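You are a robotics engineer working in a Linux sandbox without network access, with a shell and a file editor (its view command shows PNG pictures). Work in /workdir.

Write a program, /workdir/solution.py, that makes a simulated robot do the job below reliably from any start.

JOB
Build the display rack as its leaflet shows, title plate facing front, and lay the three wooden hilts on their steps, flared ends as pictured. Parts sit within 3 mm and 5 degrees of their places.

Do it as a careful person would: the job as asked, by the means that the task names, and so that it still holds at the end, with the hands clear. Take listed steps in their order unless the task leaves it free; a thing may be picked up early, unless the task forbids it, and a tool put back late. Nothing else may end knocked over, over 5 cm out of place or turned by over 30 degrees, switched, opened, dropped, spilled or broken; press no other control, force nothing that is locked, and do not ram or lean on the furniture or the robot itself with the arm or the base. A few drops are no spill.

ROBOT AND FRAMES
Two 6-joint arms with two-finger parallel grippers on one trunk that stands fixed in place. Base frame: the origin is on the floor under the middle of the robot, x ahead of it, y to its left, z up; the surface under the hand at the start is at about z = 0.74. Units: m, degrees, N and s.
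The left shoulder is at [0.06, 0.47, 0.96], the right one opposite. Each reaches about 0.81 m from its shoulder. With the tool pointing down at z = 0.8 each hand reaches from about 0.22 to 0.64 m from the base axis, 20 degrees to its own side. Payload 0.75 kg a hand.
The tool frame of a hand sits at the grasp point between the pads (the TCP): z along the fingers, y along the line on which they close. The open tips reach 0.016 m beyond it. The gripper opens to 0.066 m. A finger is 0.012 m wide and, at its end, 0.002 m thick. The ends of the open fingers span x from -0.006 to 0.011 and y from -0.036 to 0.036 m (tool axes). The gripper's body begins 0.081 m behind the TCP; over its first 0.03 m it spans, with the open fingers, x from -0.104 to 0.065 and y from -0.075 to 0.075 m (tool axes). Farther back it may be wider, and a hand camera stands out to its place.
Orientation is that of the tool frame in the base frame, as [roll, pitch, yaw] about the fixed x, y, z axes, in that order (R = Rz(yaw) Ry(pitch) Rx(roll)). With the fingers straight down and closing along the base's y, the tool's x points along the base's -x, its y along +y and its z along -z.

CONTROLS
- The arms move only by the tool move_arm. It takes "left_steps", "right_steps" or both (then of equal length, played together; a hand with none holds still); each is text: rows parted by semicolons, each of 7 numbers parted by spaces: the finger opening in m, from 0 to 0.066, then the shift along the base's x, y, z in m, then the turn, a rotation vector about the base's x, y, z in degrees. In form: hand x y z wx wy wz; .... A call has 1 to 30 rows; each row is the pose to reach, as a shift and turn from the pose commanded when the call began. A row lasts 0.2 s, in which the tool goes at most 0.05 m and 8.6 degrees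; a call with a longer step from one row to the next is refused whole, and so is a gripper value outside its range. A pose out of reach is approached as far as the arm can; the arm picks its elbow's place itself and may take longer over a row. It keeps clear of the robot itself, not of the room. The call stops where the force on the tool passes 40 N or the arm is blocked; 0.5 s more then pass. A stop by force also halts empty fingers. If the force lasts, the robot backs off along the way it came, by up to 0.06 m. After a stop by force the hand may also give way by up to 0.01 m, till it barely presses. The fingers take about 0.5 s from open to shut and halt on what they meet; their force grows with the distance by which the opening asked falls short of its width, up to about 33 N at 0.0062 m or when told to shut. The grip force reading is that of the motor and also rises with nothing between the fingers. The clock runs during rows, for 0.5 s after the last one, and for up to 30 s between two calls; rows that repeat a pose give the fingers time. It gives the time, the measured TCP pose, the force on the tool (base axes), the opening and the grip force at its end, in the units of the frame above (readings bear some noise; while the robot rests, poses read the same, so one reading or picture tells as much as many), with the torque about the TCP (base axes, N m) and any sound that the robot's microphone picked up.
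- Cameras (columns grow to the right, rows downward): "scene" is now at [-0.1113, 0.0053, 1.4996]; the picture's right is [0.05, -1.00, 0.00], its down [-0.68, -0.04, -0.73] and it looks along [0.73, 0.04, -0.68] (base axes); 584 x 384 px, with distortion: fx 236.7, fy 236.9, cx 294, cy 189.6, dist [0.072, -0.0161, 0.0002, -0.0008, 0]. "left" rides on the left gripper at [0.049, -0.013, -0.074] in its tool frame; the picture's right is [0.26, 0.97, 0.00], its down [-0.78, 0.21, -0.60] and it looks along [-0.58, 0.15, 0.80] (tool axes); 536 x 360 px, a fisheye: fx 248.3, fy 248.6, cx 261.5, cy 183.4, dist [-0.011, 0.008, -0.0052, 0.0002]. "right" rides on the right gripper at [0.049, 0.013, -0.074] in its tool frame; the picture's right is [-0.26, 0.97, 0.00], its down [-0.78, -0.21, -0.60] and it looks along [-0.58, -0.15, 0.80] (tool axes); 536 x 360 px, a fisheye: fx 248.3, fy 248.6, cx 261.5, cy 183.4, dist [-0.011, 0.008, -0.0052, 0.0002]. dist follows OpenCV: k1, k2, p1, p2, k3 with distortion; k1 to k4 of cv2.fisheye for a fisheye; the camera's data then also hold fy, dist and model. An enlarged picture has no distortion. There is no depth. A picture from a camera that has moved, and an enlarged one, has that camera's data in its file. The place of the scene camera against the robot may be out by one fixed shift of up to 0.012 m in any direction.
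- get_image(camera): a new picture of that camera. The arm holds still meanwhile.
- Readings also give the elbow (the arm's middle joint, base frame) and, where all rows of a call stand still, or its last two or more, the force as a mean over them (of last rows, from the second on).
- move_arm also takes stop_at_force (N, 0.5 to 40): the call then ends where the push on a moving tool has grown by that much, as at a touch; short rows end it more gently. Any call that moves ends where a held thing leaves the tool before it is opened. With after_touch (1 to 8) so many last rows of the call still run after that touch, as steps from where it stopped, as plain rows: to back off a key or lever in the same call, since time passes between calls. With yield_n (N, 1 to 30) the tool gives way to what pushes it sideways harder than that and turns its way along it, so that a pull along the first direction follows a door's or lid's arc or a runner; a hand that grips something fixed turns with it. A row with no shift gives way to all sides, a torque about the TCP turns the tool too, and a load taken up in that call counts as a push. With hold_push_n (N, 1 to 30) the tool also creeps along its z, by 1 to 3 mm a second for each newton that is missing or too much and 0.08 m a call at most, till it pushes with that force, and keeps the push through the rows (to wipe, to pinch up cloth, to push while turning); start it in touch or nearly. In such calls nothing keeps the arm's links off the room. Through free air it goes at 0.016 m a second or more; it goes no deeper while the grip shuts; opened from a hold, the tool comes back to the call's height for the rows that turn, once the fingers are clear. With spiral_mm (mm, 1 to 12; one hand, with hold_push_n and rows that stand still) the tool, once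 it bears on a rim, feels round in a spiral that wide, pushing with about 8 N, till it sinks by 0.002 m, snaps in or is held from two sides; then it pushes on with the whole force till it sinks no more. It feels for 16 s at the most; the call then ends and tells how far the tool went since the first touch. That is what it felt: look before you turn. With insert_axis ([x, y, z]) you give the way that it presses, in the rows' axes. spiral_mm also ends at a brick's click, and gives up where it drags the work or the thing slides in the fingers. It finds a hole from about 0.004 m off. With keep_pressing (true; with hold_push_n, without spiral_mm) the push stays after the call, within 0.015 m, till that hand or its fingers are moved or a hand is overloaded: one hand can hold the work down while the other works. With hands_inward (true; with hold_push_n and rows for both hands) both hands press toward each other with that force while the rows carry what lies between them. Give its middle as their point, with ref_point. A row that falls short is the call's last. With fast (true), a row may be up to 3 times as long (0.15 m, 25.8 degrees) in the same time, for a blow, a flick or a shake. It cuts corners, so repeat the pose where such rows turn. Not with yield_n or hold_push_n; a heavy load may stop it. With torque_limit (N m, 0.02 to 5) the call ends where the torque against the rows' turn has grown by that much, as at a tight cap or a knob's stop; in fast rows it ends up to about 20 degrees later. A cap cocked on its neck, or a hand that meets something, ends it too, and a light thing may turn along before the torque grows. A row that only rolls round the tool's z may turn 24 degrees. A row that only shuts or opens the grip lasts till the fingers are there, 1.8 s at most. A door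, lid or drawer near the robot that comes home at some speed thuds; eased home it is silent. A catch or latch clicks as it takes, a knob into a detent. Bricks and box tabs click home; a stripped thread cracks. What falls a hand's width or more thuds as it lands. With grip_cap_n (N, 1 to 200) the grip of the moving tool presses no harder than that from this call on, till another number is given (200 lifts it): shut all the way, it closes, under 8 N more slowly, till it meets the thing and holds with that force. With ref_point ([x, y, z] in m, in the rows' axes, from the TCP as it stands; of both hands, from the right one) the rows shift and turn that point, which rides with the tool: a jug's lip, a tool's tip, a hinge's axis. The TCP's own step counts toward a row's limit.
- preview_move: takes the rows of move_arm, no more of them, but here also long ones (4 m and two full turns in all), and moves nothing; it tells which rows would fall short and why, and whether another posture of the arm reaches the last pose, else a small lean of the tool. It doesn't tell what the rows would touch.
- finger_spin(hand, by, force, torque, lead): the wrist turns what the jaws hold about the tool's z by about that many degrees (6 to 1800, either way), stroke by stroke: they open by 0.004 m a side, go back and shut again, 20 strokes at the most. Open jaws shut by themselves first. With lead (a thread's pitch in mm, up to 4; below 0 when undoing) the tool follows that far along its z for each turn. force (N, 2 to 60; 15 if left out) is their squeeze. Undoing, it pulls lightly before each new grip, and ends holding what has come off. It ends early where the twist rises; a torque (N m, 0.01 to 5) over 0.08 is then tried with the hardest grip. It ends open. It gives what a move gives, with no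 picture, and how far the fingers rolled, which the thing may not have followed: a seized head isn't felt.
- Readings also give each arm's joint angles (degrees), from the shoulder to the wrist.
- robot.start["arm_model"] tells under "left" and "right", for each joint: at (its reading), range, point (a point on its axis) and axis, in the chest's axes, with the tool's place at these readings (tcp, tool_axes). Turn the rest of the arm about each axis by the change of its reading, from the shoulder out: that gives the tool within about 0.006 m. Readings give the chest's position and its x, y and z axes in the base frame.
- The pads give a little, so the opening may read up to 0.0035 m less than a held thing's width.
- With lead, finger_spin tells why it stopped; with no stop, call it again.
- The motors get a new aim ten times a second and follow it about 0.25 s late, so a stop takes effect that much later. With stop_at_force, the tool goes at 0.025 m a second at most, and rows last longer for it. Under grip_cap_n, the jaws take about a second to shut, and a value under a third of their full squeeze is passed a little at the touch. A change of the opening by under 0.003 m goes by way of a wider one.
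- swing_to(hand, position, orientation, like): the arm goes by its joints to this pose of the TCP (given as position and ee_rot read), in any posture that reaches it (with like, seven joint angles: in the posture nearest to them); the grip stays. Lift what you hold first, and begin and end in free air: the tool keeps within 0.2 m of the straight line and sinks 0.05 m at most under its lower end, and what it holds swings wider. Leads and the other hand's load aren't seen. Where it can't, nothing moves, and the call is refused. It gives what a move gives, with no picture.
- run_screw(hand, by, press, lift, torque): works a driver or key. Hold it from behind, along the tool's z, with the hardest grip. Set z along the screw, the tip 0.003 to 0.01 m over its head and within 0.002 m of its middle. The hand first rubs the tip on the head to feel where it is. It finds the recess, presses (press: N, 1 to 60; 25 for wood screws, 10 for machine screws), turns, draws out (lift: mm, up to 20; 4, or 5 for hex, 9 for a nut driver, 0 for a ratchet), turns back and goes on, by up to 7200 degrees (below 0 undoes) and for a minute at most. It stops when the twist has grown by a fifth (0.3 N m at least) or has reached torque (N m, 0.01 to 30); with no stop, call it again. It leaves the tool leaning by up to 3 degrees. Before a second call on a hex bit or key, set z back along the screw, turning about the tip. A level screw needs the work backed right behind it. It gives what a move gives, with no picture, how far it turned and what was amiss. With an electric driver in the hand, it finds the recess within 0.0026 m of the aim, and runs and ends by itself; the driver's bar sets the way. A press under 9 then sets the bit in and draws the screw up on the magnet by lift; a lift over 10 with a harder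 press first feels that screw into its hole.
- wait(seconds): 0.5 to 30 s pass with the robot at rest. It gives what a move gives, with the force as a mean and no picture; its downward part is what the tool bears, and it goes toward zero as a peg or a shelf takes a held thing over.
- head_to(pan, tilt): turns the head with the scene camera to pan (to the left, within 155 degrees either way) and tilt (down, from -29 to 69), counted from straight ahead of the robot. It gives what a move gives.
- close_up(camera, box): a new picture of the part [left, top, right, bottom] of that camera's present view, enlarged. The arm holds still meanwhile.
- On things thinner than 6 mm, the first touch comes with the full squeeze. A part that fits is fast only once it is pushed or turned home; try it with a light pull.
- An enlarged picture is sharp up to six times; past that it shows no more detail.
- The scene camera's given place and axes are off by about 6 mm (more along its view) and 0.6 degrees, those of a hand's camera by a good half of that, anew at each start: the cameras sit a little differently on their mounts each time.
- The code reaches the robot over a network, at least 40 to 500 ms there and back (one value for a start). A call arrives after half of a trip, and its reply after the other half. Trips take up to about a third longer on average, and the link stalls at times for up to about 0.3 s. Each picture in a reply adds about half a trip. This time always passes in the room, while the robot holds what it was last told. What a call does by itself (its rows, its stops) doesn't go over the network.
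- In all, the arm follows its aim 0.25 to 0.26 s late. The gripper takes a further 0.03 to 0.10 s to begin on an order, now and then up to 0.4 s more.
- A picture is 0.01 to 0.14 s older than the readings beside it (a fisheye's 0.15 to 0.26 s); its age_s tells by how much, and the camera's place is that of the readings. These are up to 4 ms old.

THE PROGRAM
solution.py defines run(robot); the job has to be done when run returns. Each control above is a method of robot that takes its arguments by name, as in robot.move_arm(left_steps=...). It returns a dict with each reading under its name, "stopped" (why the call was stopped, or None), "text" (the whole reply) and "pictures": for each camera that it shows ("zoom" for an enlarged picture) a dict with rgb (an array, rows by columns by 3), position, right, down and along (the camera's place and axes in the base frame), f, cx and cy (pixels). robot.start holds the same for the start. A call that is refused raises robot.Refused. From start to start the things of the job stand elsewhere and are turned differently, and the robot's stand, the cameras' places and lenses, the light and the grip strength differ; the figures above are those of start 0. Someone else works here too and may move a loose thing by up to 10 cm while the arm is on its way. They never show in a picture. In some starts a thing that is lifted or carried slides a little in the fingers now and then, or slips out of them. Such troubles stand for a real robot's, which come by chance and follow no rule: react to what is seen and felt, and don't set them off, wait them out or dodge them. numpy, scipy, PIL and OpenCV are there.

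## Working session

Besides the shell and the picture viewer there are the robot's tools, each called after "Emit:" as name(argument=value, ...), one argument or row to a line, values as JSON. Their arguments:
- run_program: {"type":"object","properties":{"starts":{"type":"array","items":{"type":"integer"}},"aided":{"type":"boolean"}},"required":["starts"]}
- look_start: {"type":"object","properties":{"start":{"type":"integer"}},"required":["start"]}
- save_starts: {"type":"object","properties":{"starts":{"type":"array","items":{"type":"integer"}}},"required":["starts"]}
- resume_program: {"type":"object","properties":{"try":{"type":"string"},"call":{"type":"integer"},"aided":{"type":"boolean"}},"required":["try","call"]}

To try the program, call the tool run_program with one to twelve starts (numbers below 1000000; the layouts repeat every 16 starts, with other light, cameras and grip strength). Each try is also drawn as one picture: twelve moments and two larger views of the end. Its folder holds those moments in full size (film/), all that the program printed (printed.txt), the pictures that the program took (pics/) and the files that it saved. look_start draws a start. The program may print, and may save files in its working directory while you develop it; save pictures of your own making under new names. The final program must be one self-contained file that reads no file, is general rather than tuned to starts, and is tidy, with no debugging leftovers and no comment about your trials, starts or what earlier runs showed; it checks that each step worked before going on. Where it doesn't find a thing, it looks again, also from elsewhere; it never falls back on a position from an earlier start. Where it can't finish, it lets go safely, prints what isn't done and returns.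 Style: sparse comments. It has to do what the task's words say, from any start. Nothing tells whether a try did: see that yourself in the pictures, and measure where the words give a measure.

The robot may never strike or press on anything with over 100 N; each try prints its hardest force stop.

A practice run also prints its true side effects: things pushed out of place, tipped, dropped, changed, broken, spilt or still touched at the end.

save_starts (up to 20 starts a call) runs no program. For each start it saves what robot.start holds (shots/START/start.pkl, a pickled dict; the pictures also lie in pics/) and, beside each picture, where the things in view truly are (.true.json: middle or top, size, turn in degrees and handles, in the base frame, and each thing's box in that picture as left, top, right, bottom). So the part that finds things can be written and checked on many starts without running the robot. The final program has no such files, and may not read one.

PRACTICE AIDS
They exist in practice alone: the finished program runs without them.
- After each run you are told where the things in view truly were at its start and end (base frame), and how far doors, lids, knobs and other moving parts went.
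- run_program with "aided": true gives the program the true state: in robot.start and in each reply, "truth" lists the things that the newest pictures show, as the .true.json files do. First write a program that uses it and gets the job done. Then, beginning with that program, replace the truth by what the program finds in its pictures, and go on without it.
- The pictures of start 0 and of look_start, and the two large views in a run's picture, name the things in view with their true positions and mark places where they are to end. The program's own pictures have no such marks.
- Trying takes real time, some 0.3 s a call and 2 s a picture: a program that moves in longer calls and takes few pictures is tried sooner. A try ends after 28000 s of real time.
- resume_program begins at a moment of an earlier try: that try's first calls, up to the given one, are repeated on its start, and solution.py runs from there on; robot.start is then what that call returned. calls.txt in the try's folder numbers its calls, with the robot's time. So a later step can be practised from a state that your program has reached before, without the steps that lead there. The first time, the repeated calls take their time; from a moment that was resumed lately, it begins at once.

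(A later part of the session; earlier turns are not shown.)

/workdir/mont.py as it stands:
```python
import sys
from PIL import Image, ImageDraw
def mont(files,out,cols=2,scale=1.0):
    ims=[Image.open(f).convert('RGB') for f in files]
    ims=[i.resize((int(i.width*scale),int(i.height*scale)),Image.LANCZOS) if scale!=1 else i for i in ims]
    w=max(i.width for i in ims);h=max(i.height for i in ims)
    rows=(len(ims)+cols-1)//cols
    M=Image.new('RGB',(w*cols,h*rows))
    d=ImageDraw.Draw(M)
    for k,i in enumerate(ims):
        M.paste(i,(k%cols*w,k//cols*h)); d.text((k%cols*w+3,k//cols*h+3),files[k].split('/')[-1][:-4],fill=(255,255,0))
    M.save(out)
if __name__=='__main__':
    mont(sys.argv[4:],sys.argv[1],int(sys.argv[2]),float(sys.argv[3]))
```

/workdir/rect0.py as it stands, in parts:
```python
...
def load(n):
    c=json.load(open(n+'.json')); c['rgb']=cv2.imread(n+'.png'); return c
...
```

Emit:
run_program(
  starts=[16,17,18,19,20,21,23,25,27,28,30,31],
  aided=true,
)

```text
start 16: the program ran to its end; ended at 15 s after 14 calls; force stops 0; side effects: none; picture: runs/015_start16/film.png
truly, at the start (base frame, m): stepped upright middle [0.513, 0.275, 0.805], turned -90.0 degrees; stepped upright middle [0.513, 0.345, 0.805], turned -90.0 degrees; oak tie rail middle [0.606, -0.305, 0.759], turned -122.0 degrees; locking peg middle [0.337, 0.307, 0.782], turned -108.0 degrees; locking peg middle [0.39, 0.445, 0.782], turned -73.0 degrees; hilt saddle middle [0.284, 0.264, 0.768], turned 83.0 degrees; hilt saddle middle [0.292, 0.161, 0.767], turned -70.0 degrees; hilt saddle middle [0.45, 0.516, 0.754], turned 179.0 degrees; hilt saddle middle [0.649, 0.289, 0.767], turned -85.0 degrees; hilt saddle middle [0.569,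 0.472, 0.767], turned 2.0 degrees; hilt saddle middle [0.5, 0.473, 0.767], turned 59.0 degrees; brass title plate middle [0.303, 0.06, 0.767], turned -90.0 degrees; cream wooden hilt middle [0.408, -0.25, 0.774], turned -90.0 degrees; red wooden hilt middle [0.483, -0.25, 0.774], turned -90.0 degrees; brown wooden hilt middle [0.333, -0.25, 0.774], turned -90.0 degrees; walnut plinth middle [0.456, 0.06, 0.761], turned -90.0 degrees
truly, at the end (base frame, m): stepped upright middle [0.513, 0.275, 0.805], turned -90.0 degrees; stepped upright middle [0.513, 0.345, 0.805], turned -90.0 degrees; oak tie rail middle [0.606, -0.305, 0.759], turned -122.0 degrees; locking peg middle [0.337, 0.307, 0.782], turned -108.0 degrees; locking peg middle [0.39, 0.445, 0.782], turned -73.0 degrees; hilt saddle middle [0.284, 0.264, 0.768], turned 83.0 degrees; hilt saddle middle [0.292, 0.161, 0.767], turned -70.0 degrees; hilt saddle middle [0.45, 0.516, 0.754], turned 179.0 degrees; hilt saddle middle [0.649, 0.289, 0.767], turned -85.0 degrees; hilt saddle middle [0.569, 0.472, 0.767], turned 2.0 degrees; hilt saddle middle [0.5, 0.473, 0.767], turned 59.0 degrees; brass title plate middle [0.303, 0.06, 0.767], turned -90.0 degrees; cream wooden hilt middle [0.408, -0.25, 0.774], turned -90.0 degrees; red wooden hilt middle [0.483, -0.25, 0.774], turned -90.0 degrees; brown wooden hilt middle [0.333, -0.25, 0.774], turned -90.0 degrees
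[4 2]

start 17: the program ran to its end; ended at 15 s after 14 calls; force stops 0; side effects: none; picture: runs/015_start17/film.png
truly, at the start (base frame, m): stepped upright middle [0.513, 0.225, 0.805], turned -90.0 degrees; stepped upright middle [0.513, 0.295, 0.805], turned -90.0 degrees; oak tie rail middle [0.615, -0.359, 0.759], turned -44.0 degrees; locking peg middle [0.66, 0.275, 0.782], turned -118.0 degrees; locking peg middle [0.614, 0.29, 0.782], turned -1.0 degrees; hilt saddle middle [0.351, 0.307, 0.767], turned 170.0 degrees; hilt saddle middle [0.307, 0.403, 0.767], turned 70.0 degrees; hilt saddle middle [0.449, 0.425, 0.767], turned -119.0 degrees; hilt saddle middle [0.654, 0.337, 0.767], turned 129.0 degrees; hilt saddle middle [0.302, 0.153, 0.767], turned 149.0 degrees; hilt saddle middle [0.532, 0.411, 0.767], turned -62.0 degrees; brass title plate middle [0.303, 0.01, 0.767], turned -90.0 degrees; cream wooden hilt middle [0.408, -0.3, 0.774], turned -90.0 degrees; red wooden hilt middle [0.483, -0.3, 0.774], turned -90.0 degrees; brown wooden hilt middle [0.333, -0.3, 0.774], turned -90.0 degrees; walnut plinth middle [0.455, 0.01, 0.761], turned -90.0 degrees
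truly, at the end (base frame, m): stepped upright middle [0.513, 0.225, 0.805], turned -90.0 degrees; stepped upright middle [0.513, 0.295, 0.805], turned -90.0 degrees; oak tie rail middle [0.615, -0.359, 0.759], turned -44.0 degrees; locking peg middle [0.66, 0.275, 0.782], turned -118.0 degrees; locking peg middle [0.614, 0.29, 0.782], turned -1.0 degrees; hilt saddle middle [0.351, 0.307, 0.767], turned 170.0 degrees; hilt saddle middle [0.307, 0.403, 0.767], turned 70.0 degrees; hilt saddle middle [0.449, 0.425, 0.767], turned -119.0 degrees; hilt saddle middle [0.654, 0.337, 0.767], turned 129.0 degrees; hilt saddle middle [0.302, 0.153, 0.767], turned 149.0 degrees; hilt saddle middle [0.532, 0.411, 0.767], turned -62.0 degrees; brass title plate middle [0.303, 0.01, 0.767], turned -90.0 degrees; cream wooden hilt middle [0.408, -0.3, 0.774], turned -90.0 degrees; red wooden hilt middle [0.483, -0.3, 0.774], turned -90.0 degrees; brown wooden hilt middle [0.333, -0.3, 0.774], turned -90.0 degrees
[4 2]

start 18: the program ran to its end; ended at 13 s after 14 calls; force stops 0; side effects: none; picture: runs/015_start18/film.png
truly, at the start (base frame, m): stepped upright middle [0.463, 0.125, 0.805], turned -90.0 degrees; stepped upright middle [0.463, 0.195, 0.805], turned -90.0 degrees; oak tie rail middle [0.518, -0.395, 0.769], turned -90.0 degrees; locking peg middle [0.238, 0.316, 0.782], turned -163.0 degrees; locking peg middle [0.459, 0.236, 0.782], turned -33.0 degrees; hilt saddle middle [0.413, 0.325, 0.767], turned 94.0 degrees; hilt saddle middle [0.235, 0.196, 0.767], turned -179.0 degrees; hilt saddle middle [0.577, 0.317, 0.767], turned -135.0 degrees; hilt saddle middle [0.282, 0.066, 0.76], turned 97.0 degrees; hilt saddle middle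 [0.601, 0.164, 0.767], turned -86.0 degrees; hilt saddle middle [0.332, 0.296, 0.767], turned 95.0 degrees; brass title plate middle [0.253, -0.09, 0.767], turned -90.0 degrees; cream wooden hilt middle [0.358, -0.4, 0.774], turned -90.0 degrees; red wooden hilt middle [0.433, -0.4, 0.774], turned -90.0 degrees; brown wooden hilt middle [0.283, -0.4, 0.774], turned -90.0 degrees; walnut plinth middle [0.405, -0.09, 0.761], turned -90.0 degrees
truly, at the end (base frame, m): stepped upright middle [0.463, 0.125, 0.805], turned -90.0 degrees; stepped upright middle [0.463, 0.195, 0.805], turned -90.0 degrees; oak tie rail middle [0.518, -0.395, 0.769], turned -90.0 degrees; locking peg middle [0.238, 0.316, 0.782], turned -163.0 degrees; locking peg middle [0.459, 0.236, 0.782], turned -33.0 degrees; hilt saddle middle [0.413, 0.325, 0.767], turned 94.0 degrees; hilt saddle middle [0.235, 0.196, 0.767], turned -179.0 degrees; hilt saddle middle [0.577, 0.317, 0.767], turned -135.0 degrees; hilt saddle middle [0.282, 0.066, 0.76], turned 97.0 degrees; hilt saddle middle [0.601, 0.164, 0.767], turned -86.0 degrees; hilt saddle middle [0.332, 0.296, 0.767], turned 95.0 degrees; brass title plate middle [0.253, -0.09, 0.767], turned -90.0 degrees; cream wooden hilt middle [0.358, -0.4, 0.774], turned -90.0 degrees; red wooden hilt middle [0.433, -0.4, 0.774], turned -90.0 degrees; brown wooden hilt middle [0.283, -0.4, 0.774], turned -90.0 degrees; folded blue t-shirt middle [0.505, 0.537, 0.771], turned -89.0 degrees
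[4 2]

start 19: the program ran to its end; ended at 13 s after 14 calls; force stops 0; side effects: none; picture: runs/015_start19/film.png
truly, at the start (base frame, m): stepped upright middle [0.613, 0.225, 0.805], turned -90.0 degrees; stepped upright middle [0.613, 0.295, 0.805], turned -90.0 degrees; oak tie rail middle [0.639, -0.389, 0.759], turned 86.0 degrees; locking peg middle [0.363, 0.264, 0.77], turned -114.0 degrees; locking peg middle [0.411, 0.304, 0.782], turned -64.0 degrees; hilt saddle middle [0.582, 0.415, 0.767], turned 4.0 degrees; hilt saddle middle [0.473, 0.475, 0.748], turned 135.0 degrees; hilt saddle middle [0.391, 0.115, 0.767], turned 129.0 degrees; hilt saddle middle [0.694, 0.371, 0.767], turned -55.0 degrees; hilt saddle middle [0.459, 0.292, 0.768], turned -152.0 degrees; hilt saddle middle [0.584, 0.33, 0.767], turned 81.0 degrees; brass title plate middle [0.403, 0.01, 0.767], turned -90.0 degrees; cream wooden hilt middle [0.508, -0.3, 0.774], turned -90.0 degrees; red wooden hilt middle [0.583, -0.3, 0.774], turned -90.0 degrees; brown wooden hilt middle [0.433, -0.3, 0.774], turned -90.0 degrees; walnut plinth middle [0.556, 0.01, 0.761], turned -90.0 degrees
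truly, at the end (base frame, m): stepped upright middle [0.613, 0.225, 0.805], turned -90.0 degrees; stepped upright middle [0.613, 0.295, 0.805], turned -90.0 degrees; oak tie rail middle [0.639, -0.389, 0.759], turned 86.0 degrees; locking peg middle [0.363, 0.264, 0.77], turned -114.0 degrees; locking peg middle [0.411, 0.304, 0.782], turned -64.0 degrees; hilt saddle middle [0.582, 0.415, 0.767], turned 4.0 degrees; hilt saddle middle [0.473, 0.475, 0.748], turned 135.0 degrees; hilt saddle middle [0.391, 0.115, 0.767], turned 129.0 degrees; hilt saddle middle [0.694, 0.371, 0.767], turned -55.0 degrees; hilt saddle middle [0.459, 0.292, 0.768], turned -152.0 degrees; hilt saddle middle [0.584, 0.33, 0.767], turned 81.0 degrees; brass title plate middle [0.403, 0.01, 0.767], turned -90.0 degrees; cream wooden hilt middle [0.508, -0.3, 0.774], turned -90.0 degrees; red wooden hilt middle [0.583, -0.3, 0.774], turned -90.0 degrees; brown wooden hilt middle [0.433, -0.3, 0.774], turned -90.0 degrees
[4 2]

start 20: the program ran to its end; ended at 14 s after 14 calls; force stops 0; side effects: none; picture: runs/015_start20/film.png
truly, at the start (base frame, m): stepped upright middle [0.513, 0.175, 0.805], turned -90.0 degrees; stepped upright middle [0.513, 0.245, 0.805], turned -90.0 degrees; oak tie rail middle [0.568, -0.345, 0.769], turned -90.0 degrees; locking peg middle [0.325, 0.379, 0.782], turned 43.0 degrees; locking peg middle [0.632, 0.33, 0.782], turned 30.0 degrees; hilt saddle middle [0.484, 0.364, 0.767], turned -87.0 degrees; hilt saddle middle [0.634, 0.274, 0.767], turned 172.0 degrees; hilt saddle middle [0.403, 0.326, 0.768], turned 27.0 degrees; hilt saddle middle [0.361, 0.298, 0.767], turned -5.0 degrees; hilt saddle middle [0.562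, 0.357, 0.767], turned 73.0 degrees; hilt saddle middle [0.285, 0.043, 0.767], turned 178.0 degrees; brass title plate middle [0.303, -0.04, 0.767], turned -90.0 degrees; cream wooden hilt middle [0.408, -0.35, 0.774], turned -90.0 degrees; red wooden hilt middle [0.483, -0.35, 0.774], turned -90.0 degrees; brown wooden hilt middle [0.333, -0.35, 0.774], turned -90.0 degrees; walnut plinth middle [0.455, -0.04, 0.761], turned -90.0 degrees
truly, at the end (base frame, m): stepped upright middle [0.513, 0.175, 0.805], turned -90.0 degrees; stepped upright middle [0.513, 0.245, 0.805], turned -90.0 degrees; oak tie rail middle [0.568, -0.345, 0.769], turned -90.0 degrees; locking peg middle [0.325, 0.379, 0.782], turned 43.0 degrees; locking peg middle [0.632, 0.33, 0.782], turned 30.0 degrees; hilt saddle middle [0.484, 0.364, 0.767], turned -87.0 degrees; hilt saddle middle [0.634, 0.274, 0.767], turned 172.0 degrees; hilt saddle middle [0.403, 0.326, 0.768], turned 27.0 degrees; hilt saddle middle [0.361, 0.298, 0.767], turned -5.0 degrees; hilt saddle middle [0.562, 0.357, 0.767], turned 73.0 degrees; hilt saddle middle [0.285, 0.043, 0.767], turned 178.0 degrees; brass title plate middle [0.303, -0.04, 0.767], turned -90.0 degrees; cream wooden hilt middle [0.408, -0.35, 0.774], turned -90.0 degrees; red wooden hilt middle [0.483, -0.35, 0.774], turned -90.0 degrees; brown wooden hilt middle [0.333, -0.35, 0.774], turned -90.0 degrees
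[4 2]

start 21: the program ran to its end; ended at 15 s after 14 calls; force stops 0; side effects: none; picture: runs/015_start21/film.png
truly, at the start (base frame, m): stepped upright middle [0.513, 0.125, 0.805], turned -90.0 degrees; stepped upright middle [0.513, 0.195, 0.805], turned -90.0 degrees; oak tie rail middle [0.568, -0.395, 0.769], turned -90.0 degrees; locking peg middle [0.4, 0.202, 0.782], turned -38.0 degrees; locking peg middle [0.53, 0.233, 0.782], turned -173.0 degrees; hilt saddle middle [0.295, -0.167, 0.767], turned -89.0 degrees; hilt saddle middle [0.261, 0.296, 0.755], turned -167.0 degrees; hilt saddle middle [0.259, 0.164, 0.755], turned 176.0 degrees; hilt saddle middle [0.626, 0.216, 0.767], turned 66.0 degrees; hilt saddle middle [0.559, 0.324, 0.767], turned 135.0 degrees; hilt saddle middle [0.386, 0.308, 0.767], turned 24.0 degrees; brass title plate middle [0.303, -0.09, 0.767], turned -90.0 degrees; cream wooden hilt middle [0.408, -0.4, 0.774], turned -90.0 degrees; red wooden hilt middle [0.483, -0.4, 0.774], turned -90.0 degrees; brown wooden hilt middle [0.32, -0.42, 0.775], turned 108.0 degrees; walnut plinth middle [0.455, -0.09, 0.761], turned -90.0 degrees
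truly, at the end (base frame, m): stepped upright middle [0.513, 0.125, 0.805], turned -90.0 degrees; stepped upright middle [0.513, 0.195, 0.805], turned -90.0 degrees; oak tie rail middle [0.568, -0.395, 0.769], turned -90.0 degrees; locking peg middle [0.4, 0.202, 0.782], turned -38.0 degrees; locking peg middle [0.53, 0.233, 0.782], turned -173.0 degrees; hilt saddle middle [0.295, -0.167, 0.767], turned -89.0 degrees; hilt saddle middle [0.261, 0.296, 0.755], turned -167.0 degrees; hilt saddle middle [0.259, 0.164, 0.755], turned 176.0 degrees; hilt saddle middle [0.626, 0.216, 0.767], turned 66.0 degrees; hilt saddle middle [0.559, 0.324, 0.767], turned 135.0 degrees; hilt saddle middle [0.386, 0.308, 0.767], turned 24.0 degrees; brass title plate middle [0.303, -0.09, 0.767], turned -90.0 degrees; cream wooden hilt middle [0.408, -0.4, 0.774], turned -90.0 degrees; red wooden hilt middle [0.483, -0.4, 0.774], turned -90.0 degrees; brown wooden hilt middle [0.32, -0.42, 0.775], turned 108.0 degrees
[4 2]

start 23: the program ran to its end; ended at 14 s after 14 calls; force stops 0; side effects: none; picture: runs/015_start23/film.png
truly, at the start (base frame, m): stepped upright middle [0.513, 0.175, 0.805], turned -90.0 degrees; stepped upright middle [0.513, 0.245, 0.805], turned -90.0 degrees; oak tie rail middle [0.568, -0.345, 0.769], turned -90.0 degrees; locking peg middle [0.614, 0.225, 0.782], turned 99.0 degrees; locking peg middle [0.395, 0.152, 0.782], turned -22.0 degrees; hilt saddle middle [0.431, 0.418, 0.748], turned 64.0 degrees; hilt saddle middle [0.281, 0.197, 0.767], turned -51.0 degrees; hilt saddle middle [0.328, 0.143, 0.768], turned -9.0 degrees; hilt saddle middle [0.335, 0.337, 0.767], turned 88.0 degrees; hilt saddle middle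 [0.638, 0.295, 0.767], turned 95.0 degrees; hilt saddle middle [0.657, 0.219, 0.767], turned 31.0 degrees; brass title plate middle [0.303, -0.04, 0.767], turned -90.0 degrees; cream wooden hilt middle [0.408, -0.35, 0.774], turned -90.0 degrees; red wooden hilt middle [0.483, -0.35, 0.774], turned -90.0 degrees; brown wooden hilt middle [0.333, -0.35, 0.774], turned -90.0 degrees; walnut plinth middle [0.456, -0.04, 0.761], turned -90.0 degrees
truly, at the end (base frame, m): stepped upright middle [0.513, 0.175, 0.805], turned -90.0 degrees; stepped upright middle [0.513, 0.245, 0.805], turned -90.0 degrees; oak tie rail middle [0.568, -0.345, 0.769], turned -90.0 degrees; locking peg middle [0.614, 0.225, 0.782], turned 99.0 degrees; locking peg middle [0.395, 0.152, 0.782], turned -22.0 degrees; hilt saddle middle [0.431, 0.418, 0.748], turned 64.0 degrees; hilt saddle middle [0.281, 0.197, 0.767], turned -51.0 degrees; hilt saddle middle [0.328, 0.143, 0.768], turned -9.0 degrees; hilt saddle middle [0.335, 0.337, 0.767], turned 88.0 degrees; hilt saddle middle [0.638, 0.295, 0.767], turned 95.0 degrees; hilt saddle middle [0.657, 0.219, 0.767], turned 31.0 degrees; brass title plate middle [0.303, -0.04, 0.767], turned -90.0 degrees; cream wooden hilt middle [0.408, -0.35, 0.774], turned -90.0 degrees; red wooden hilt middle [0.483, -0.35, 0.774], turned -90.0 degrees; brown wooden hilt middle [0.333, -0.35, 0.774], turned -90.0 degrees
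[4 2]

start 25: the program ran to its end; ended at 14 s after 14 calls; force stops 0; side effects: none; picture: runs/015_start25/film.png
truly, at the start (base frame, m): stepped upright middle [0.663, 0.175, 0.805], turned -90.0 degrees; stepped upright middle [0.663, 0.245, 0.805], turned -90.0 degrees; oak tie rail middle [0.79, -0.409, 0.759], turned -77.0 degrees; locking peg middle [0.468, 0.267, 0.782], turned 71.0 degrees; locking peg middle [0.492, 0.16, 0.782], turned -173.0 degrees; hilt saddle middle [0.656, 0.421, 0.748], turned 91.0 degrees; hilt saddle middle [0.585, 0.409, 0.748], turned -114.0 degrees; hilt saddle middle [0.465, 0.08, 0.767], turned 2.0 degrees; hilt saddle middle [0.45, 0.028, 0.767], turned 110.0 degrees; hilt saddle middle [0.454, 0.143, 0.768], turned 9.0 degrees; hilt saddle middle [0.779, 0.294, 0.767], turned -138.0 degrees; brass title plate middle [0.453, -0.04, 0.767], turned -90.0 degrees; cream wooden hilt middle [0.558, -0.35, 0.774], turned -90.0 degrees; red wooden hilt middle [0.633, -0.35, 0.774], turned -90.0 degrees; brown wooden hilt middle [0.483, -0.35, 0.774], turned -90.0 degrees; walnut plinth middle [0.605, -0.04, 0.761], turned -90.0 degrees
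truly, at the end (base frame, m): stepped upright middle [0.663, 0.175, 0.805], turned -90.0 degrees; stepped upright middle [0.663, 0.245, 0.805], turned -90.0 degrees; oak tie rail middle [0.79, -0.409, 0.759], turned -77.0 degrees; locking peg middle [0.468, 0.267, 0.782], turned 71.0 degrees; locking peg middle [0.492, 0.16, 0.782], turned -173.0 degrees; hilt saddle middle [0.656, 0.421, 0.748], turned 91.0 degrees; hilt saddle middle [0.585, 0.409, 0.748], turned -114.0 degrees; hilt saddle middle [0.465, 0.08, 0.767], turned 2.0 degrees; hilt saddle middle [0.45, 0.028, 0.767], turned 110.0 degrees; hilt saddle middle [0.454, 0.143, 0.768], turned 9.0 degrees; hilt saddle middle [0.779, 0.294, 0.767], turned -138.0 degrees; brass title plate middle [0.453, -0.04, 0.767], turned -90.0 degrees; cream wooden hilt middle [0.558, -0.35, 0.774], turned -90.0 degrees; red wooden hilt middle [0.633, -0.35, 0.774], turned -90.0 degrees; brown wooden hilt middle [0.483, -0.35, 0.774], turned -90.0 degrees
[4 2]

start 27: the program ran to its end; ended at 17 s after 14 calls; force stops 0; side effects: none; picture: runs/015_start27/film.png
truly, at the start (base frame, m): stepped upright middle [0.563, 0.275, 0.805], turned -90.0 degrees; stepped upright middle [0.563, 0.345, 0.805], turned -90.0 degrees; oak tie rail middle [0.646, -0.314, 0.759], turned 62.0 degrees; locking peg middle [0.493, 0.238, 0.782], turned 94.0 degrees; locking peg middle [0.577, 0.473, 0.782], turned -121.0 degrees; hilt saddle middle [0.532, 0.438, 0.767], turned -88.0 degrees; hilt saddle middle [0.443, 0.533, 0.748], turned 71.0 degrees; hilt saddle middle [0.465, 0.453, 0.767], turned -15.0 degrees; hilt saddle middle [0.68, 0.443, 0.767], turned 35.0 degrees; hilt saddle middle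 [0.355, 0.447, 0.767], turned 55.0 degrees; hilt saddle middle [0.687, 0.316, 0.767], turned 18.0 degrees; brass title plate middle [0.353, 0.06, 0.767], turned -90.0 degrees; cream wooden hilt middle [0.458, -0.25, 0.774], turned -90.0 degrees; red wooden hilt middle [0.533, -0.25, 0.774], turned -90.0 degrees; brown wooden hilt middle [0.383, -0.25, 0.774], turned -90.0 degrees; walnut plinth middle [0.506, 0.06, 0.761], turned -90.0 degrees
truly, at the end (base frame, m): stepped upright middle [0.563, 0.275, 0.805], turned -90.0 degrees; stepped upright middle [0.563, 0.345, 0.805], turned -90.0 degrees; oak tie rail middle [0.646, -0.314, 0.759], turned 62.0 degrees; locking peg middle [0.493, 0.238, 0.782], turned 94.0 degrees; locking peg middle [0.577, 0.473, 0.782], turned -121.0 degrees; hilt saddle middle [0.532, 0.438, 0.767], turned -88.0 degrees; hilt saddle middle [0.443, 0.533, 0.748], turned 71.0 degrees; hilt saddle middle [0.465, 0.453, 0.767], turned -15.0 degrees; hilt saddle middle [0.68, 0.443, 0.767], turned 35.0 degrees; hilt saddle middle [0.355, 0.447, 0.767], turned 55.0 degrees; hilt saddle middle [0.687, 0.316, 0.767], turned 18.0 degrees; brass title plate middle [0.353, 0.06, 0.767], turned -90.0 degrees; cream wooden hilt middle [0.458, -0.25, 0.774], turned -90.0 degrees; red wooden hilt middle [0.533, -0.25, 0.774], turned -90.0 degrees; brown wooden hilt middle [0.383, -0.25, 0.774], turned -90.0 degrees
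[4 2]

start 28: the program ran to its end; ended at 18 s after 14 calls; force stops 0; side effects: none; picture: runs/015_start28/film.png
truly, at the start (base frame, m): stepped upright middle [0.513, 0.175, 0.805], turned -90.0 degrees; stepped upright middle [0.513, 0.245, 0.805], turned -90.0 degrees; oak tie rail middle [0.635, -0.346, 0.759], turned -25.0 degrees; locking peg middle [0.304, 0.346, 0.782], turned 49.0 degrees; locking peg middle [0.613, 0.304, 0.782], turned -99.0 degrees; hilt saddle middle [0.449, 0.358, 0.767], turned -55.0 degrees; hilt saddle middle [0.586, 0.409, 0.748], turned 152.0 degrees; hilt saddle middle [0.292, 0.193, 0.767], turned 107.0 degrees; hilt saddle middle [0.314, 0.065, 0.767], turned -55.0 degrees; hilt saddle middle [0.39, 0.235, 0.768], turned -90.0 degrees; hilt saddle middle [0.509, 0.345, 0.767], turned -76.0 degrees; brass title plate middle [0.303, -0.04, 0.767], turned -90.0 degrees; cream wooden hilt middle [0.408, -0.35, 0.774], turned -90.0 degrees; red wooden hilt middle [0.483, -0.35, 0.774], turned -90.0 degrees; brown wooden hilt middle [0.333, -0.35, 0.774], turned -90.0 degrees; walnut plinth middle [0.455, -0.04, 0.761], turned -90.0 degrees
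truly, at the end (base frame, m): stepped upright middle [0.513, 0.175, 0.805], turned -90.0 degrees; stepped upright middle [0.513, 0.245, 0.805], turned -90.0 degrees; oak tie rail middle [0.635, -0.346, 0.759], turned -25.0 degrees; locking peg middle [0.304, 0.346, 0.782], turned 49.0 degrees; locking peg middle [0.613, 0.304, 0.782], turned -99.0 degrees; hilt saddle middle [0.449, 0.358, 0.767], turned -55.0 degrees; hilt saddle middle [0.586, 0.409, 0.748], turned 152.0 degrees; hilt saddle middle [0.292, 0.193, 0.767], turned 107.0 degrees; hilt saddle middle [0.314, 0.065, 0.767], turned -55.0 degrees; hilt saddle middle [0.39, 0.235, 0.768], turned -90.0 degrees; hilt saddle middle [0.509, 0.345, 0.767], turned -76.0 degrees; brass title plate middle [0.303, -0.04, 0.767], turned -90.0 degrees; cream wooden hilt middle [0.408, -0.35, 0.774], turned -90.0 degrees; red wooden hilt middle [0.483, -0.35, 0.774], turned -90.0 degrees; brown wooden hilt middle [0.333, -0.35, 0.774], turned -90.0 degrees
[4 2]

start 30: the program ran to its end; ended at 15 s after 14 calls; force stops 0; side effects: none; picture: runs/015_start30/film.png
truly, at the start (base frame, m): stepped upright middle [0.513, 0.175, 0.805], turned -90.0 degrees; stepped upright middle [0.513, 0.245, 0.805], turned -90.0 degrees; oak tie rail middle [0.657, -0.338, 0.759], turned 18.0 degrees; locking peg middle [0.629, 0.228, 0.782], turned -59.0 degrees; locking peg middle [0.401, 0.264, 0.782], turned 12.0 degrees; hilt saddle middle [0.302, 0.115, 0.767], turned 137.0 degrees; hilt saddle middle [0.446, 0.21, 0.767], turned -83.0 degrees; hilt saddle middle [0.328, 0.339, 0.767], turned 101.0 degrees; hilt saddle middle [0.629, 0.334, 0.767], turned -22.0 degrees; hilt saddle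 middle [0.476, 0.406, 0.756], turned 180.0 degrees; hilt saddle middle [0.355, 0.397, 0.755], turned -88.0 degrees; brass title plate middle [0.303, -0.04, 0.767], turned -90.0 degrees; cream wooden hilt middle [0.408, -0.35, 0.774], turned -90.0 degrees; red wooden hilt middle [0.483, -0.35, 0.774], turned -90.0 degrees; brown wooden hilt middle [0.333, -0.35, 0.774], turned -90.0 degrees; walnut plinth middle [0.455, -0.04, 0.761], turned -90.0 degrees
truly, at the end (base frame, m): stepped upright middle [0.513, 0.175, 0.805], turned -90.0 degrees; stepped upright middle [0.513, 0.245, 0.805], turned -90.0 degrees; oak tie rail middle [0.657, -0.338, 0.759], turned 18.0 degrees; locking peg middle [0.629, 0.228, 0.782], turned -59.0 degrees; locking peg middle [0.401, 0.264, 0.782], turned 12.0 degrees; hilt saddle middle [0.302, 0.115, 0.767], turned 137.0 degrees; hilt saddle middle [0.446, 0.21, 0.767], turned -83.0 degrees; hilt saddle middle [0.328, 0.339, 0.767], turned 101.0 degrees; hilt saddle middle [0.629, 0.334, 0.767], turned -22.0 degrees; hilt saddle middle [0.476, 0.406, 0.756], turned 180.0 degrees; hilt saddle middle [0.355, 0.397, 0.755], turned -88.0 degrees; brass title plate middle [0.303, -0.04, 0.767], turned -90.0 degrees; cream wooden hilt middle [0.408, -0.35, 0.774], turned -90.0 degrees; red wooden hilt middle [0.483, -0.35, 0.774], turned -90.0 degrees; brown wooden hilt middle [0.333, -0.35, 0.774], turned -90.0 degrees
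[4 2]

start 31: the program ran to its end; ended at 18 s after 14 calls; force stops 0; side effects: none; picture: runs/015_start31/film.png
truly, at the start (base frame, m): stepped upright middle [0.563, 0.225, 0.805], turned -90.0 degrees; stepped upright middle [0.563, 0.295, 0.805], turned -90.0 degrees; oak tie rail middle [0.618, -0.295, 0.769], turned -90.0 degrees; locking peg middle [0.645, 0.404, 0.782], turned 62.0 degrees; locking peg middle [0.411, 0.314, 0.782], turned -130.0 degrees; hilt saddle middle [0.358, 0.409, 0.767], turned 132.0 degrees; hilt saddle middle [0.305, 0.253, 0.748], turned 42.0 degrees; hilt saddle middle [0.478, 0.455, 0.748], turned -68.0 degrees; hilt saddle middle [0.475, 0.374, 0.767], turned -138.0 degrees; hilt saddle middle [0.418, 0.388, 0.767], turned -138.0 degrees; hilt saddle middle [0.664, 0.339, 0.767], turned -58.0 degrees; brass title plate middle [0.353, 0.01, 0.767], turned -90.0 degrees; cream wooden hilt middle [0.458, -0.3, 0.774], turned -90.0 degrees; red wooden hilt middle [0.533, -0.3, 0.774], turned -90.0 degrees; brown wooden hilt middle [0.383, -0.3, 0.774], turned -90.0 degrees; walnut plinth middle [0.505, 0.01, 0.761], turned -90.0 degrees
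truly, at the end (base frame, m): stepped upright middle [0.563, 0.225, 0.805], turned -90.0 degrees; stepped upright middle [0.563, 0.295, 0.805], turned -90.0 degrees; oak tie rail middle [0.618, -0.295, 0.769], turned -90.0 degrees; locking peg middle [0.645, 0.404, 0.782], turned 62.0 degrees; locking peg middle [0.411, 0.314, 0.782], turned -130.0 degrees; hilt saddle middle [0.358, 0.409, 0.767], turned 132.0 degrees; hilt saddle middle [0.305, 0.253, 0.748], turned 42.0 degrees; hilt saddle middle [0.478, 0.455, 0.748], turned -68.0 degrees; hilt saddle middle [0.475, 0.374, 0.767], turned -138.0 degrees; hilt saddle middle [0.418, 0.388, 0.767], turned -138.0 degrees; hilt saddle middle [0.664, 0.339, 0.767], turned -58.0 degrees; brass title plate middle [0.353, 0.01, 0.767], turned -90.0 degrees; cream wooden hilt middle [0.458, -0.3, 0.774], turned -90.0 degrees; red wooden hilt middle [0.533, -0.3, 0.774], turned -90.0 degrees; brown wooden hilt middle [0.383, -0.3, 0.774], turned -90.0 degrees
[4 2]
```

```bash
cd /workdir; ls runs/015_start16 runs/015_start16/pics | tr '\n' ' '
```

```text
runs/015_start16: calls.txt film film.png log.pkl pics printed.txt solution.py  runs/015_start16/pics: 000_left.json 000_left.png 000_right.json 000_right.png 000_scene.json 000_scene.png 007_scene.json 007_scene.png 008_zoom.json 008_zoom.png 009_zoom.json 009_zoom.png 010_zoom.json 010_zoom.png 011_zoom.json 011_zoom.png 012_zoom.json 012_zoom.png 013_zoom.json 013_zoom.png 014_zoom.json 014_zoom.png 015_zoom.json 015_zoom.png 
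```

```bash
cd /workdir && cat fitgeo.py | head -40; python3 - <<'E'
import json
d=json.load(open('/workdir/shots/14/pics/000_scene.true.json'))
t=d['things'] if isinstance(d,dict) else d
for x in t: print({k:v for k,v in x.items() if k not in('box',)})
E
```

```text
from dev import *
D=dict(mat_x0=-175,mat_x1=305,mat_y=437,pl_x=97.5,pl_y=150,pl_h=19,pl_b=1.0,slot_x=14,slot_y=70,slot_l=81,slot_w=13,ps_x=-82.5,ps_l=81,ps_w=4,
 dow_r=9,dow_h=13,dow_a=107.5,dow_b=120,dow_c=67.5,dow_d=160,
 sh_x0=-134.5,sh_x1=-62.5,sh_y=275,sh_dy=65,sh_l=34,sh_w=28,sh_h=11,sh_ml=22,sh_mw=11,sh_b=0.8,
 ph_x0=14,ph_x1=95,ph_y=356,ph_s=26,ph_h=20,ph_r=4.5,
 th_x=-152.5,th_l=90,th_w=12,th_h=8,uh_x=57.5,uh_l=100,uh_w=28,uh_h=15,uh_y=215,uh_dy=70,
 rb_x=114,rb_y0=-245,rb_y1=-365,rb_l=26,rb_w=8,rb_h=10,
 up_t=19,up_l=75,up_s0=-25,up_s1=25,up_h0=30,up_h1=60,up_h2=90,up_b=0.4,mo_l=22,mo_w=10,mo_x0=-50,mo_x1=0,mo_x2=50,win_x=50,win_z=48,win_l=25,win_h=15,
 sa_l=21,sa_t=8,sa_h=21,sa_v=4,sa_f=17,sa_tl=10.5,sa_tw=4.5,sa_th=10,sa_b=0.3,
 pg_r0=4,pg_z0=20,pg_r1=10.5,pg_z1=25,pg_z2=30,pg_r2=6,pg_z3=44,pg_z4=49,pg_r3=7.5,pg_z5=58.5,pg_r4=6.5,pg_z6=60,
 ra_l=116,ra_w=12,ra_h=7,ra_hx=96,ra_r=4.5,ra_b=0.5,tp_l=40,tp_t=1.5,tp_h=30)
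if os.path.exists('geo.json'): D.update(json.load(open('geo.json')))
def build(name,D):
    g=type('G',(),D)
    s=Shape()
    if name=='mat':
        s.box((g.mat_x0,g.mat_x1),(-g.mat_y,g.mat_y),(-12,0),0.5)
        for i,j in itertools.product((-1,1),(-1,1)):
            for x,y in ((g.dow_a,g.dow_b),(g.dow_c,g.dow_d)): s.turned([(0,g.dow_r),(g.dow_h,g.dow_r),(g.dow_h,0)],i*x,j*y,creases=(1,))
        for x in (g.sh_x0,g.sh_x1):
            for k in (-1,0,1):
                y=g.sh_y+k*g.sh_dy
                s.box((x-g.sh_l/2,x+g.sh_l/2),(y-g.sh_w/2,y+g.sh_w/2),(0,g.sh_h),g.sh_b).slot(x,y,g.sh_h,g.sh_ml,g.sh_mw)
        for x in (g.ph_x0,g.ph_x1):
            s.box((x-g.ph_s/2,x+g.ph_s/2),(g.ph_y-g.ph_s/2,g.ph_y+g.ph_s/2),(0,g.ph_h),g.sh_b).bore(x,g.ph_y,g.ph_h,g.ph_r)
        s.box((g.th_x-g.th_w/2,g.th_x+g.th_w/2),(-g.th_l/2,g.th_l/2),(0,g.th_h),g.sh_b)
        for y in (g.uh_y,g.uh_y+g.uh_dy): s.box((g.uh_x-g.uh_l/2,g.uh_x+g.uh_l/2),(y-g.uh_w/2,y+g.uh_w/2),(0,g.uh_h),g.sh_b)
        for y in (g.rb_y0,g.rb_y1): s.box((g.rb_x-g.rb_l/2,g.rb_x+g.rb_l/2),(y-g.rb_w/2,y+g.rb_w/2),(0,g.rb_h),g.sh_b)
    if name=='plinth':
        s.tone=1
        s.box((-g.pl_x,g.pl_x),(-g.pl_y,g.pl_y),(0,g.pl_h),g.pl_b)
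        for j in (-1,1): s.slot(g.slot_x,j*g.slot_y,g.pl_h,g.slot_l,g.slot_w)
        s.slot(g.ps_x,0,g.pl_h,g.ps_w,g.ps_l)
    if name=='upright':
        s.slab([(-g.up_l,0),(g.up_l,0),(g.up_l,g.up_h2),(g.up_s1,g.up_h2),(g.up_s1,g.up_h1),(g.up_s0,g.up_h1),(g.up_s0,g.up_h0),(-g.up_l,g.up_h0)],g.up_t/2,g.up_b)
        t=(-g.up_t/2,g.up_t/2)
        for x0,z,mx in ((-g.up_l,g.up_h0,g.mo_x0),(g.up_s0,g.up_h1,g.mo_x1),(g.up_s1,g.up_h2,g.mo_x2)):
            s.block((x0,g.up_l),t,(0,z)).slot(mx,0,z,g.mo_l,g.mo_w)
        for y in t: s.rim([[g.win_x+i*g.win_l/2,y,g.win_z+j*g.win_h/2] for i,j in ((-1,-1),(1,-1),(1,1),(-1,1))],np.sign(y)*EY)
    if name=='saddle':
{'name': 'stepped upright', 'centre': [0.513, 0.175, 0.805], 'size': [0.019, 0.15, 0.105], 'yaw': -90.0, 'tilt': 0, 'foot_top_z': [0.753, 0.858]}
{'name': 'stepped upright', 'centre': [0.513, 0.245, 0.805], 'size': [0.019, 0.15, 0.105], 'yaw': -90.0, 'tilt': 0, 'foot_top_z': [0.753, 0.858]}
{'name': 'oak tie rail', 'centre': [0.657, -0.338, 0.759], 'size': [0.232, 0.024, 0.014], 'yaw': 18.0, 'tilt': 0, 'foot_top_z': [0.752, 0.766]}
{'name': 'locking peg', 'centre': [0.629, 0.228, 0.782], 'size': [0.021, 0.021, 0.06], 'yaw': -59.0, 'tilt': 0, 'foot_top_z': [0.752, 0.812]}
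{'name': 'locking peg', 'centre': [0.401, 0.264, 0.782], 'size': [0.021, 0.021, 0.06], 'yaw': 12.0, 'tilt': 0, 'foot_top_z': [0.752, 0.812]}
{'name': 'hilt saddle', 'centre': [0.302, 0.115, 0.767], 'size': [0.016, 0.042, 0.031], 'yaw': 137.0, 'tilt': 0, 'foot_top_z': [0.752, 0.783]}
{'name': 'hilt saddle', 'centre': [0.446, 0.21, 0.767], 'size': [0.016, 0.042, 0.031], 'yaw': -83.0, 'tilt': 0, 'foot_top_z': [0.752, 0.783]}
{'name': 'hilt saddle', 'centre': [0.328, 0.339, 0.767], 'size': [0.016, 0.042, 0.031], 'yaw': 101.0, 'tilt': 0, 'foot_top_z': [0.752, 0.783]}
{'name': 'hilt saddle', 'centre': [0.629, 0.334, 0.767], 'size': [0.016, 0.042, 0.031], 'yaw': -22.0, 'tilt': 0, 'foot_top_z': [0.752, 0.783]}
{'name': 'hilt saddle', 'centre': [0.476, 0.406, 0.756], 'size': [0.016, 0.042, 0.031], 'yaw': 180.0, 'tilt': 59, 'foot_top_z': [0.73, 0.782]}
{'name': 'hilt saddle', 'centre': [0.355, 0.397, 0.755], 'size': [0.016, 0.042, 0.031], 'yaw': -88.0, 'tilt': 0, 'foot_top_z': [0.74, 0.771]}
{'name': 'brass title plate', 'centre': [0.303, -0.04, 0.767], 'size': [0.08, 0.003, 0.03], 'yaw': -90.0, 'tilt': 0, 'foot_top_z': [0.752, 0.782]}
{'name': 'cream wooden hilt', 'centre': [0.408, -0.35, 0.774], 'size': [0.21, 0.038, 0.038], 'yaw': -90.0, 'tilt': 0, 'foot_top_z': [0.755, 0.793]}
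{'name': 'red wooden hilt', 'centre': [0.483, -0.35, 0.774], 'size': [0.21, 0.038, 0.038], 'yaw': -90.0, 'tilt': 0, 'foot_top_z': [0.755, 0.793]}
{'name': 'brown wooden hilt', 'centre': [0.333, -0.35, 0.774], 'size': [0.21, 0.038, 0.038], 'yaw': -90.0, 'tilt': 0, 'foot_top_z': [0.755, 0.793]}
{'name': 'walnut plinth', 'centre': [0.455, -0.04, 0.761], 'size': [0.3, 0.195, 0.019], 'yaw': -90.0, 'tilt': 0, 'foot_top_z': [0.752, 0.771]}
```

```bash
cd /workdir && rm -f tmp/a.png; ./py mont.py tmp/a.png 4 0.65 runs/015_start30/pics/0{15,13,11,09,14,12,10,08}_zoom.png runs/015_start16/pics/0{15,13,11,09,14,12,10,08}_zoom.png
```

```text
(no output)
```

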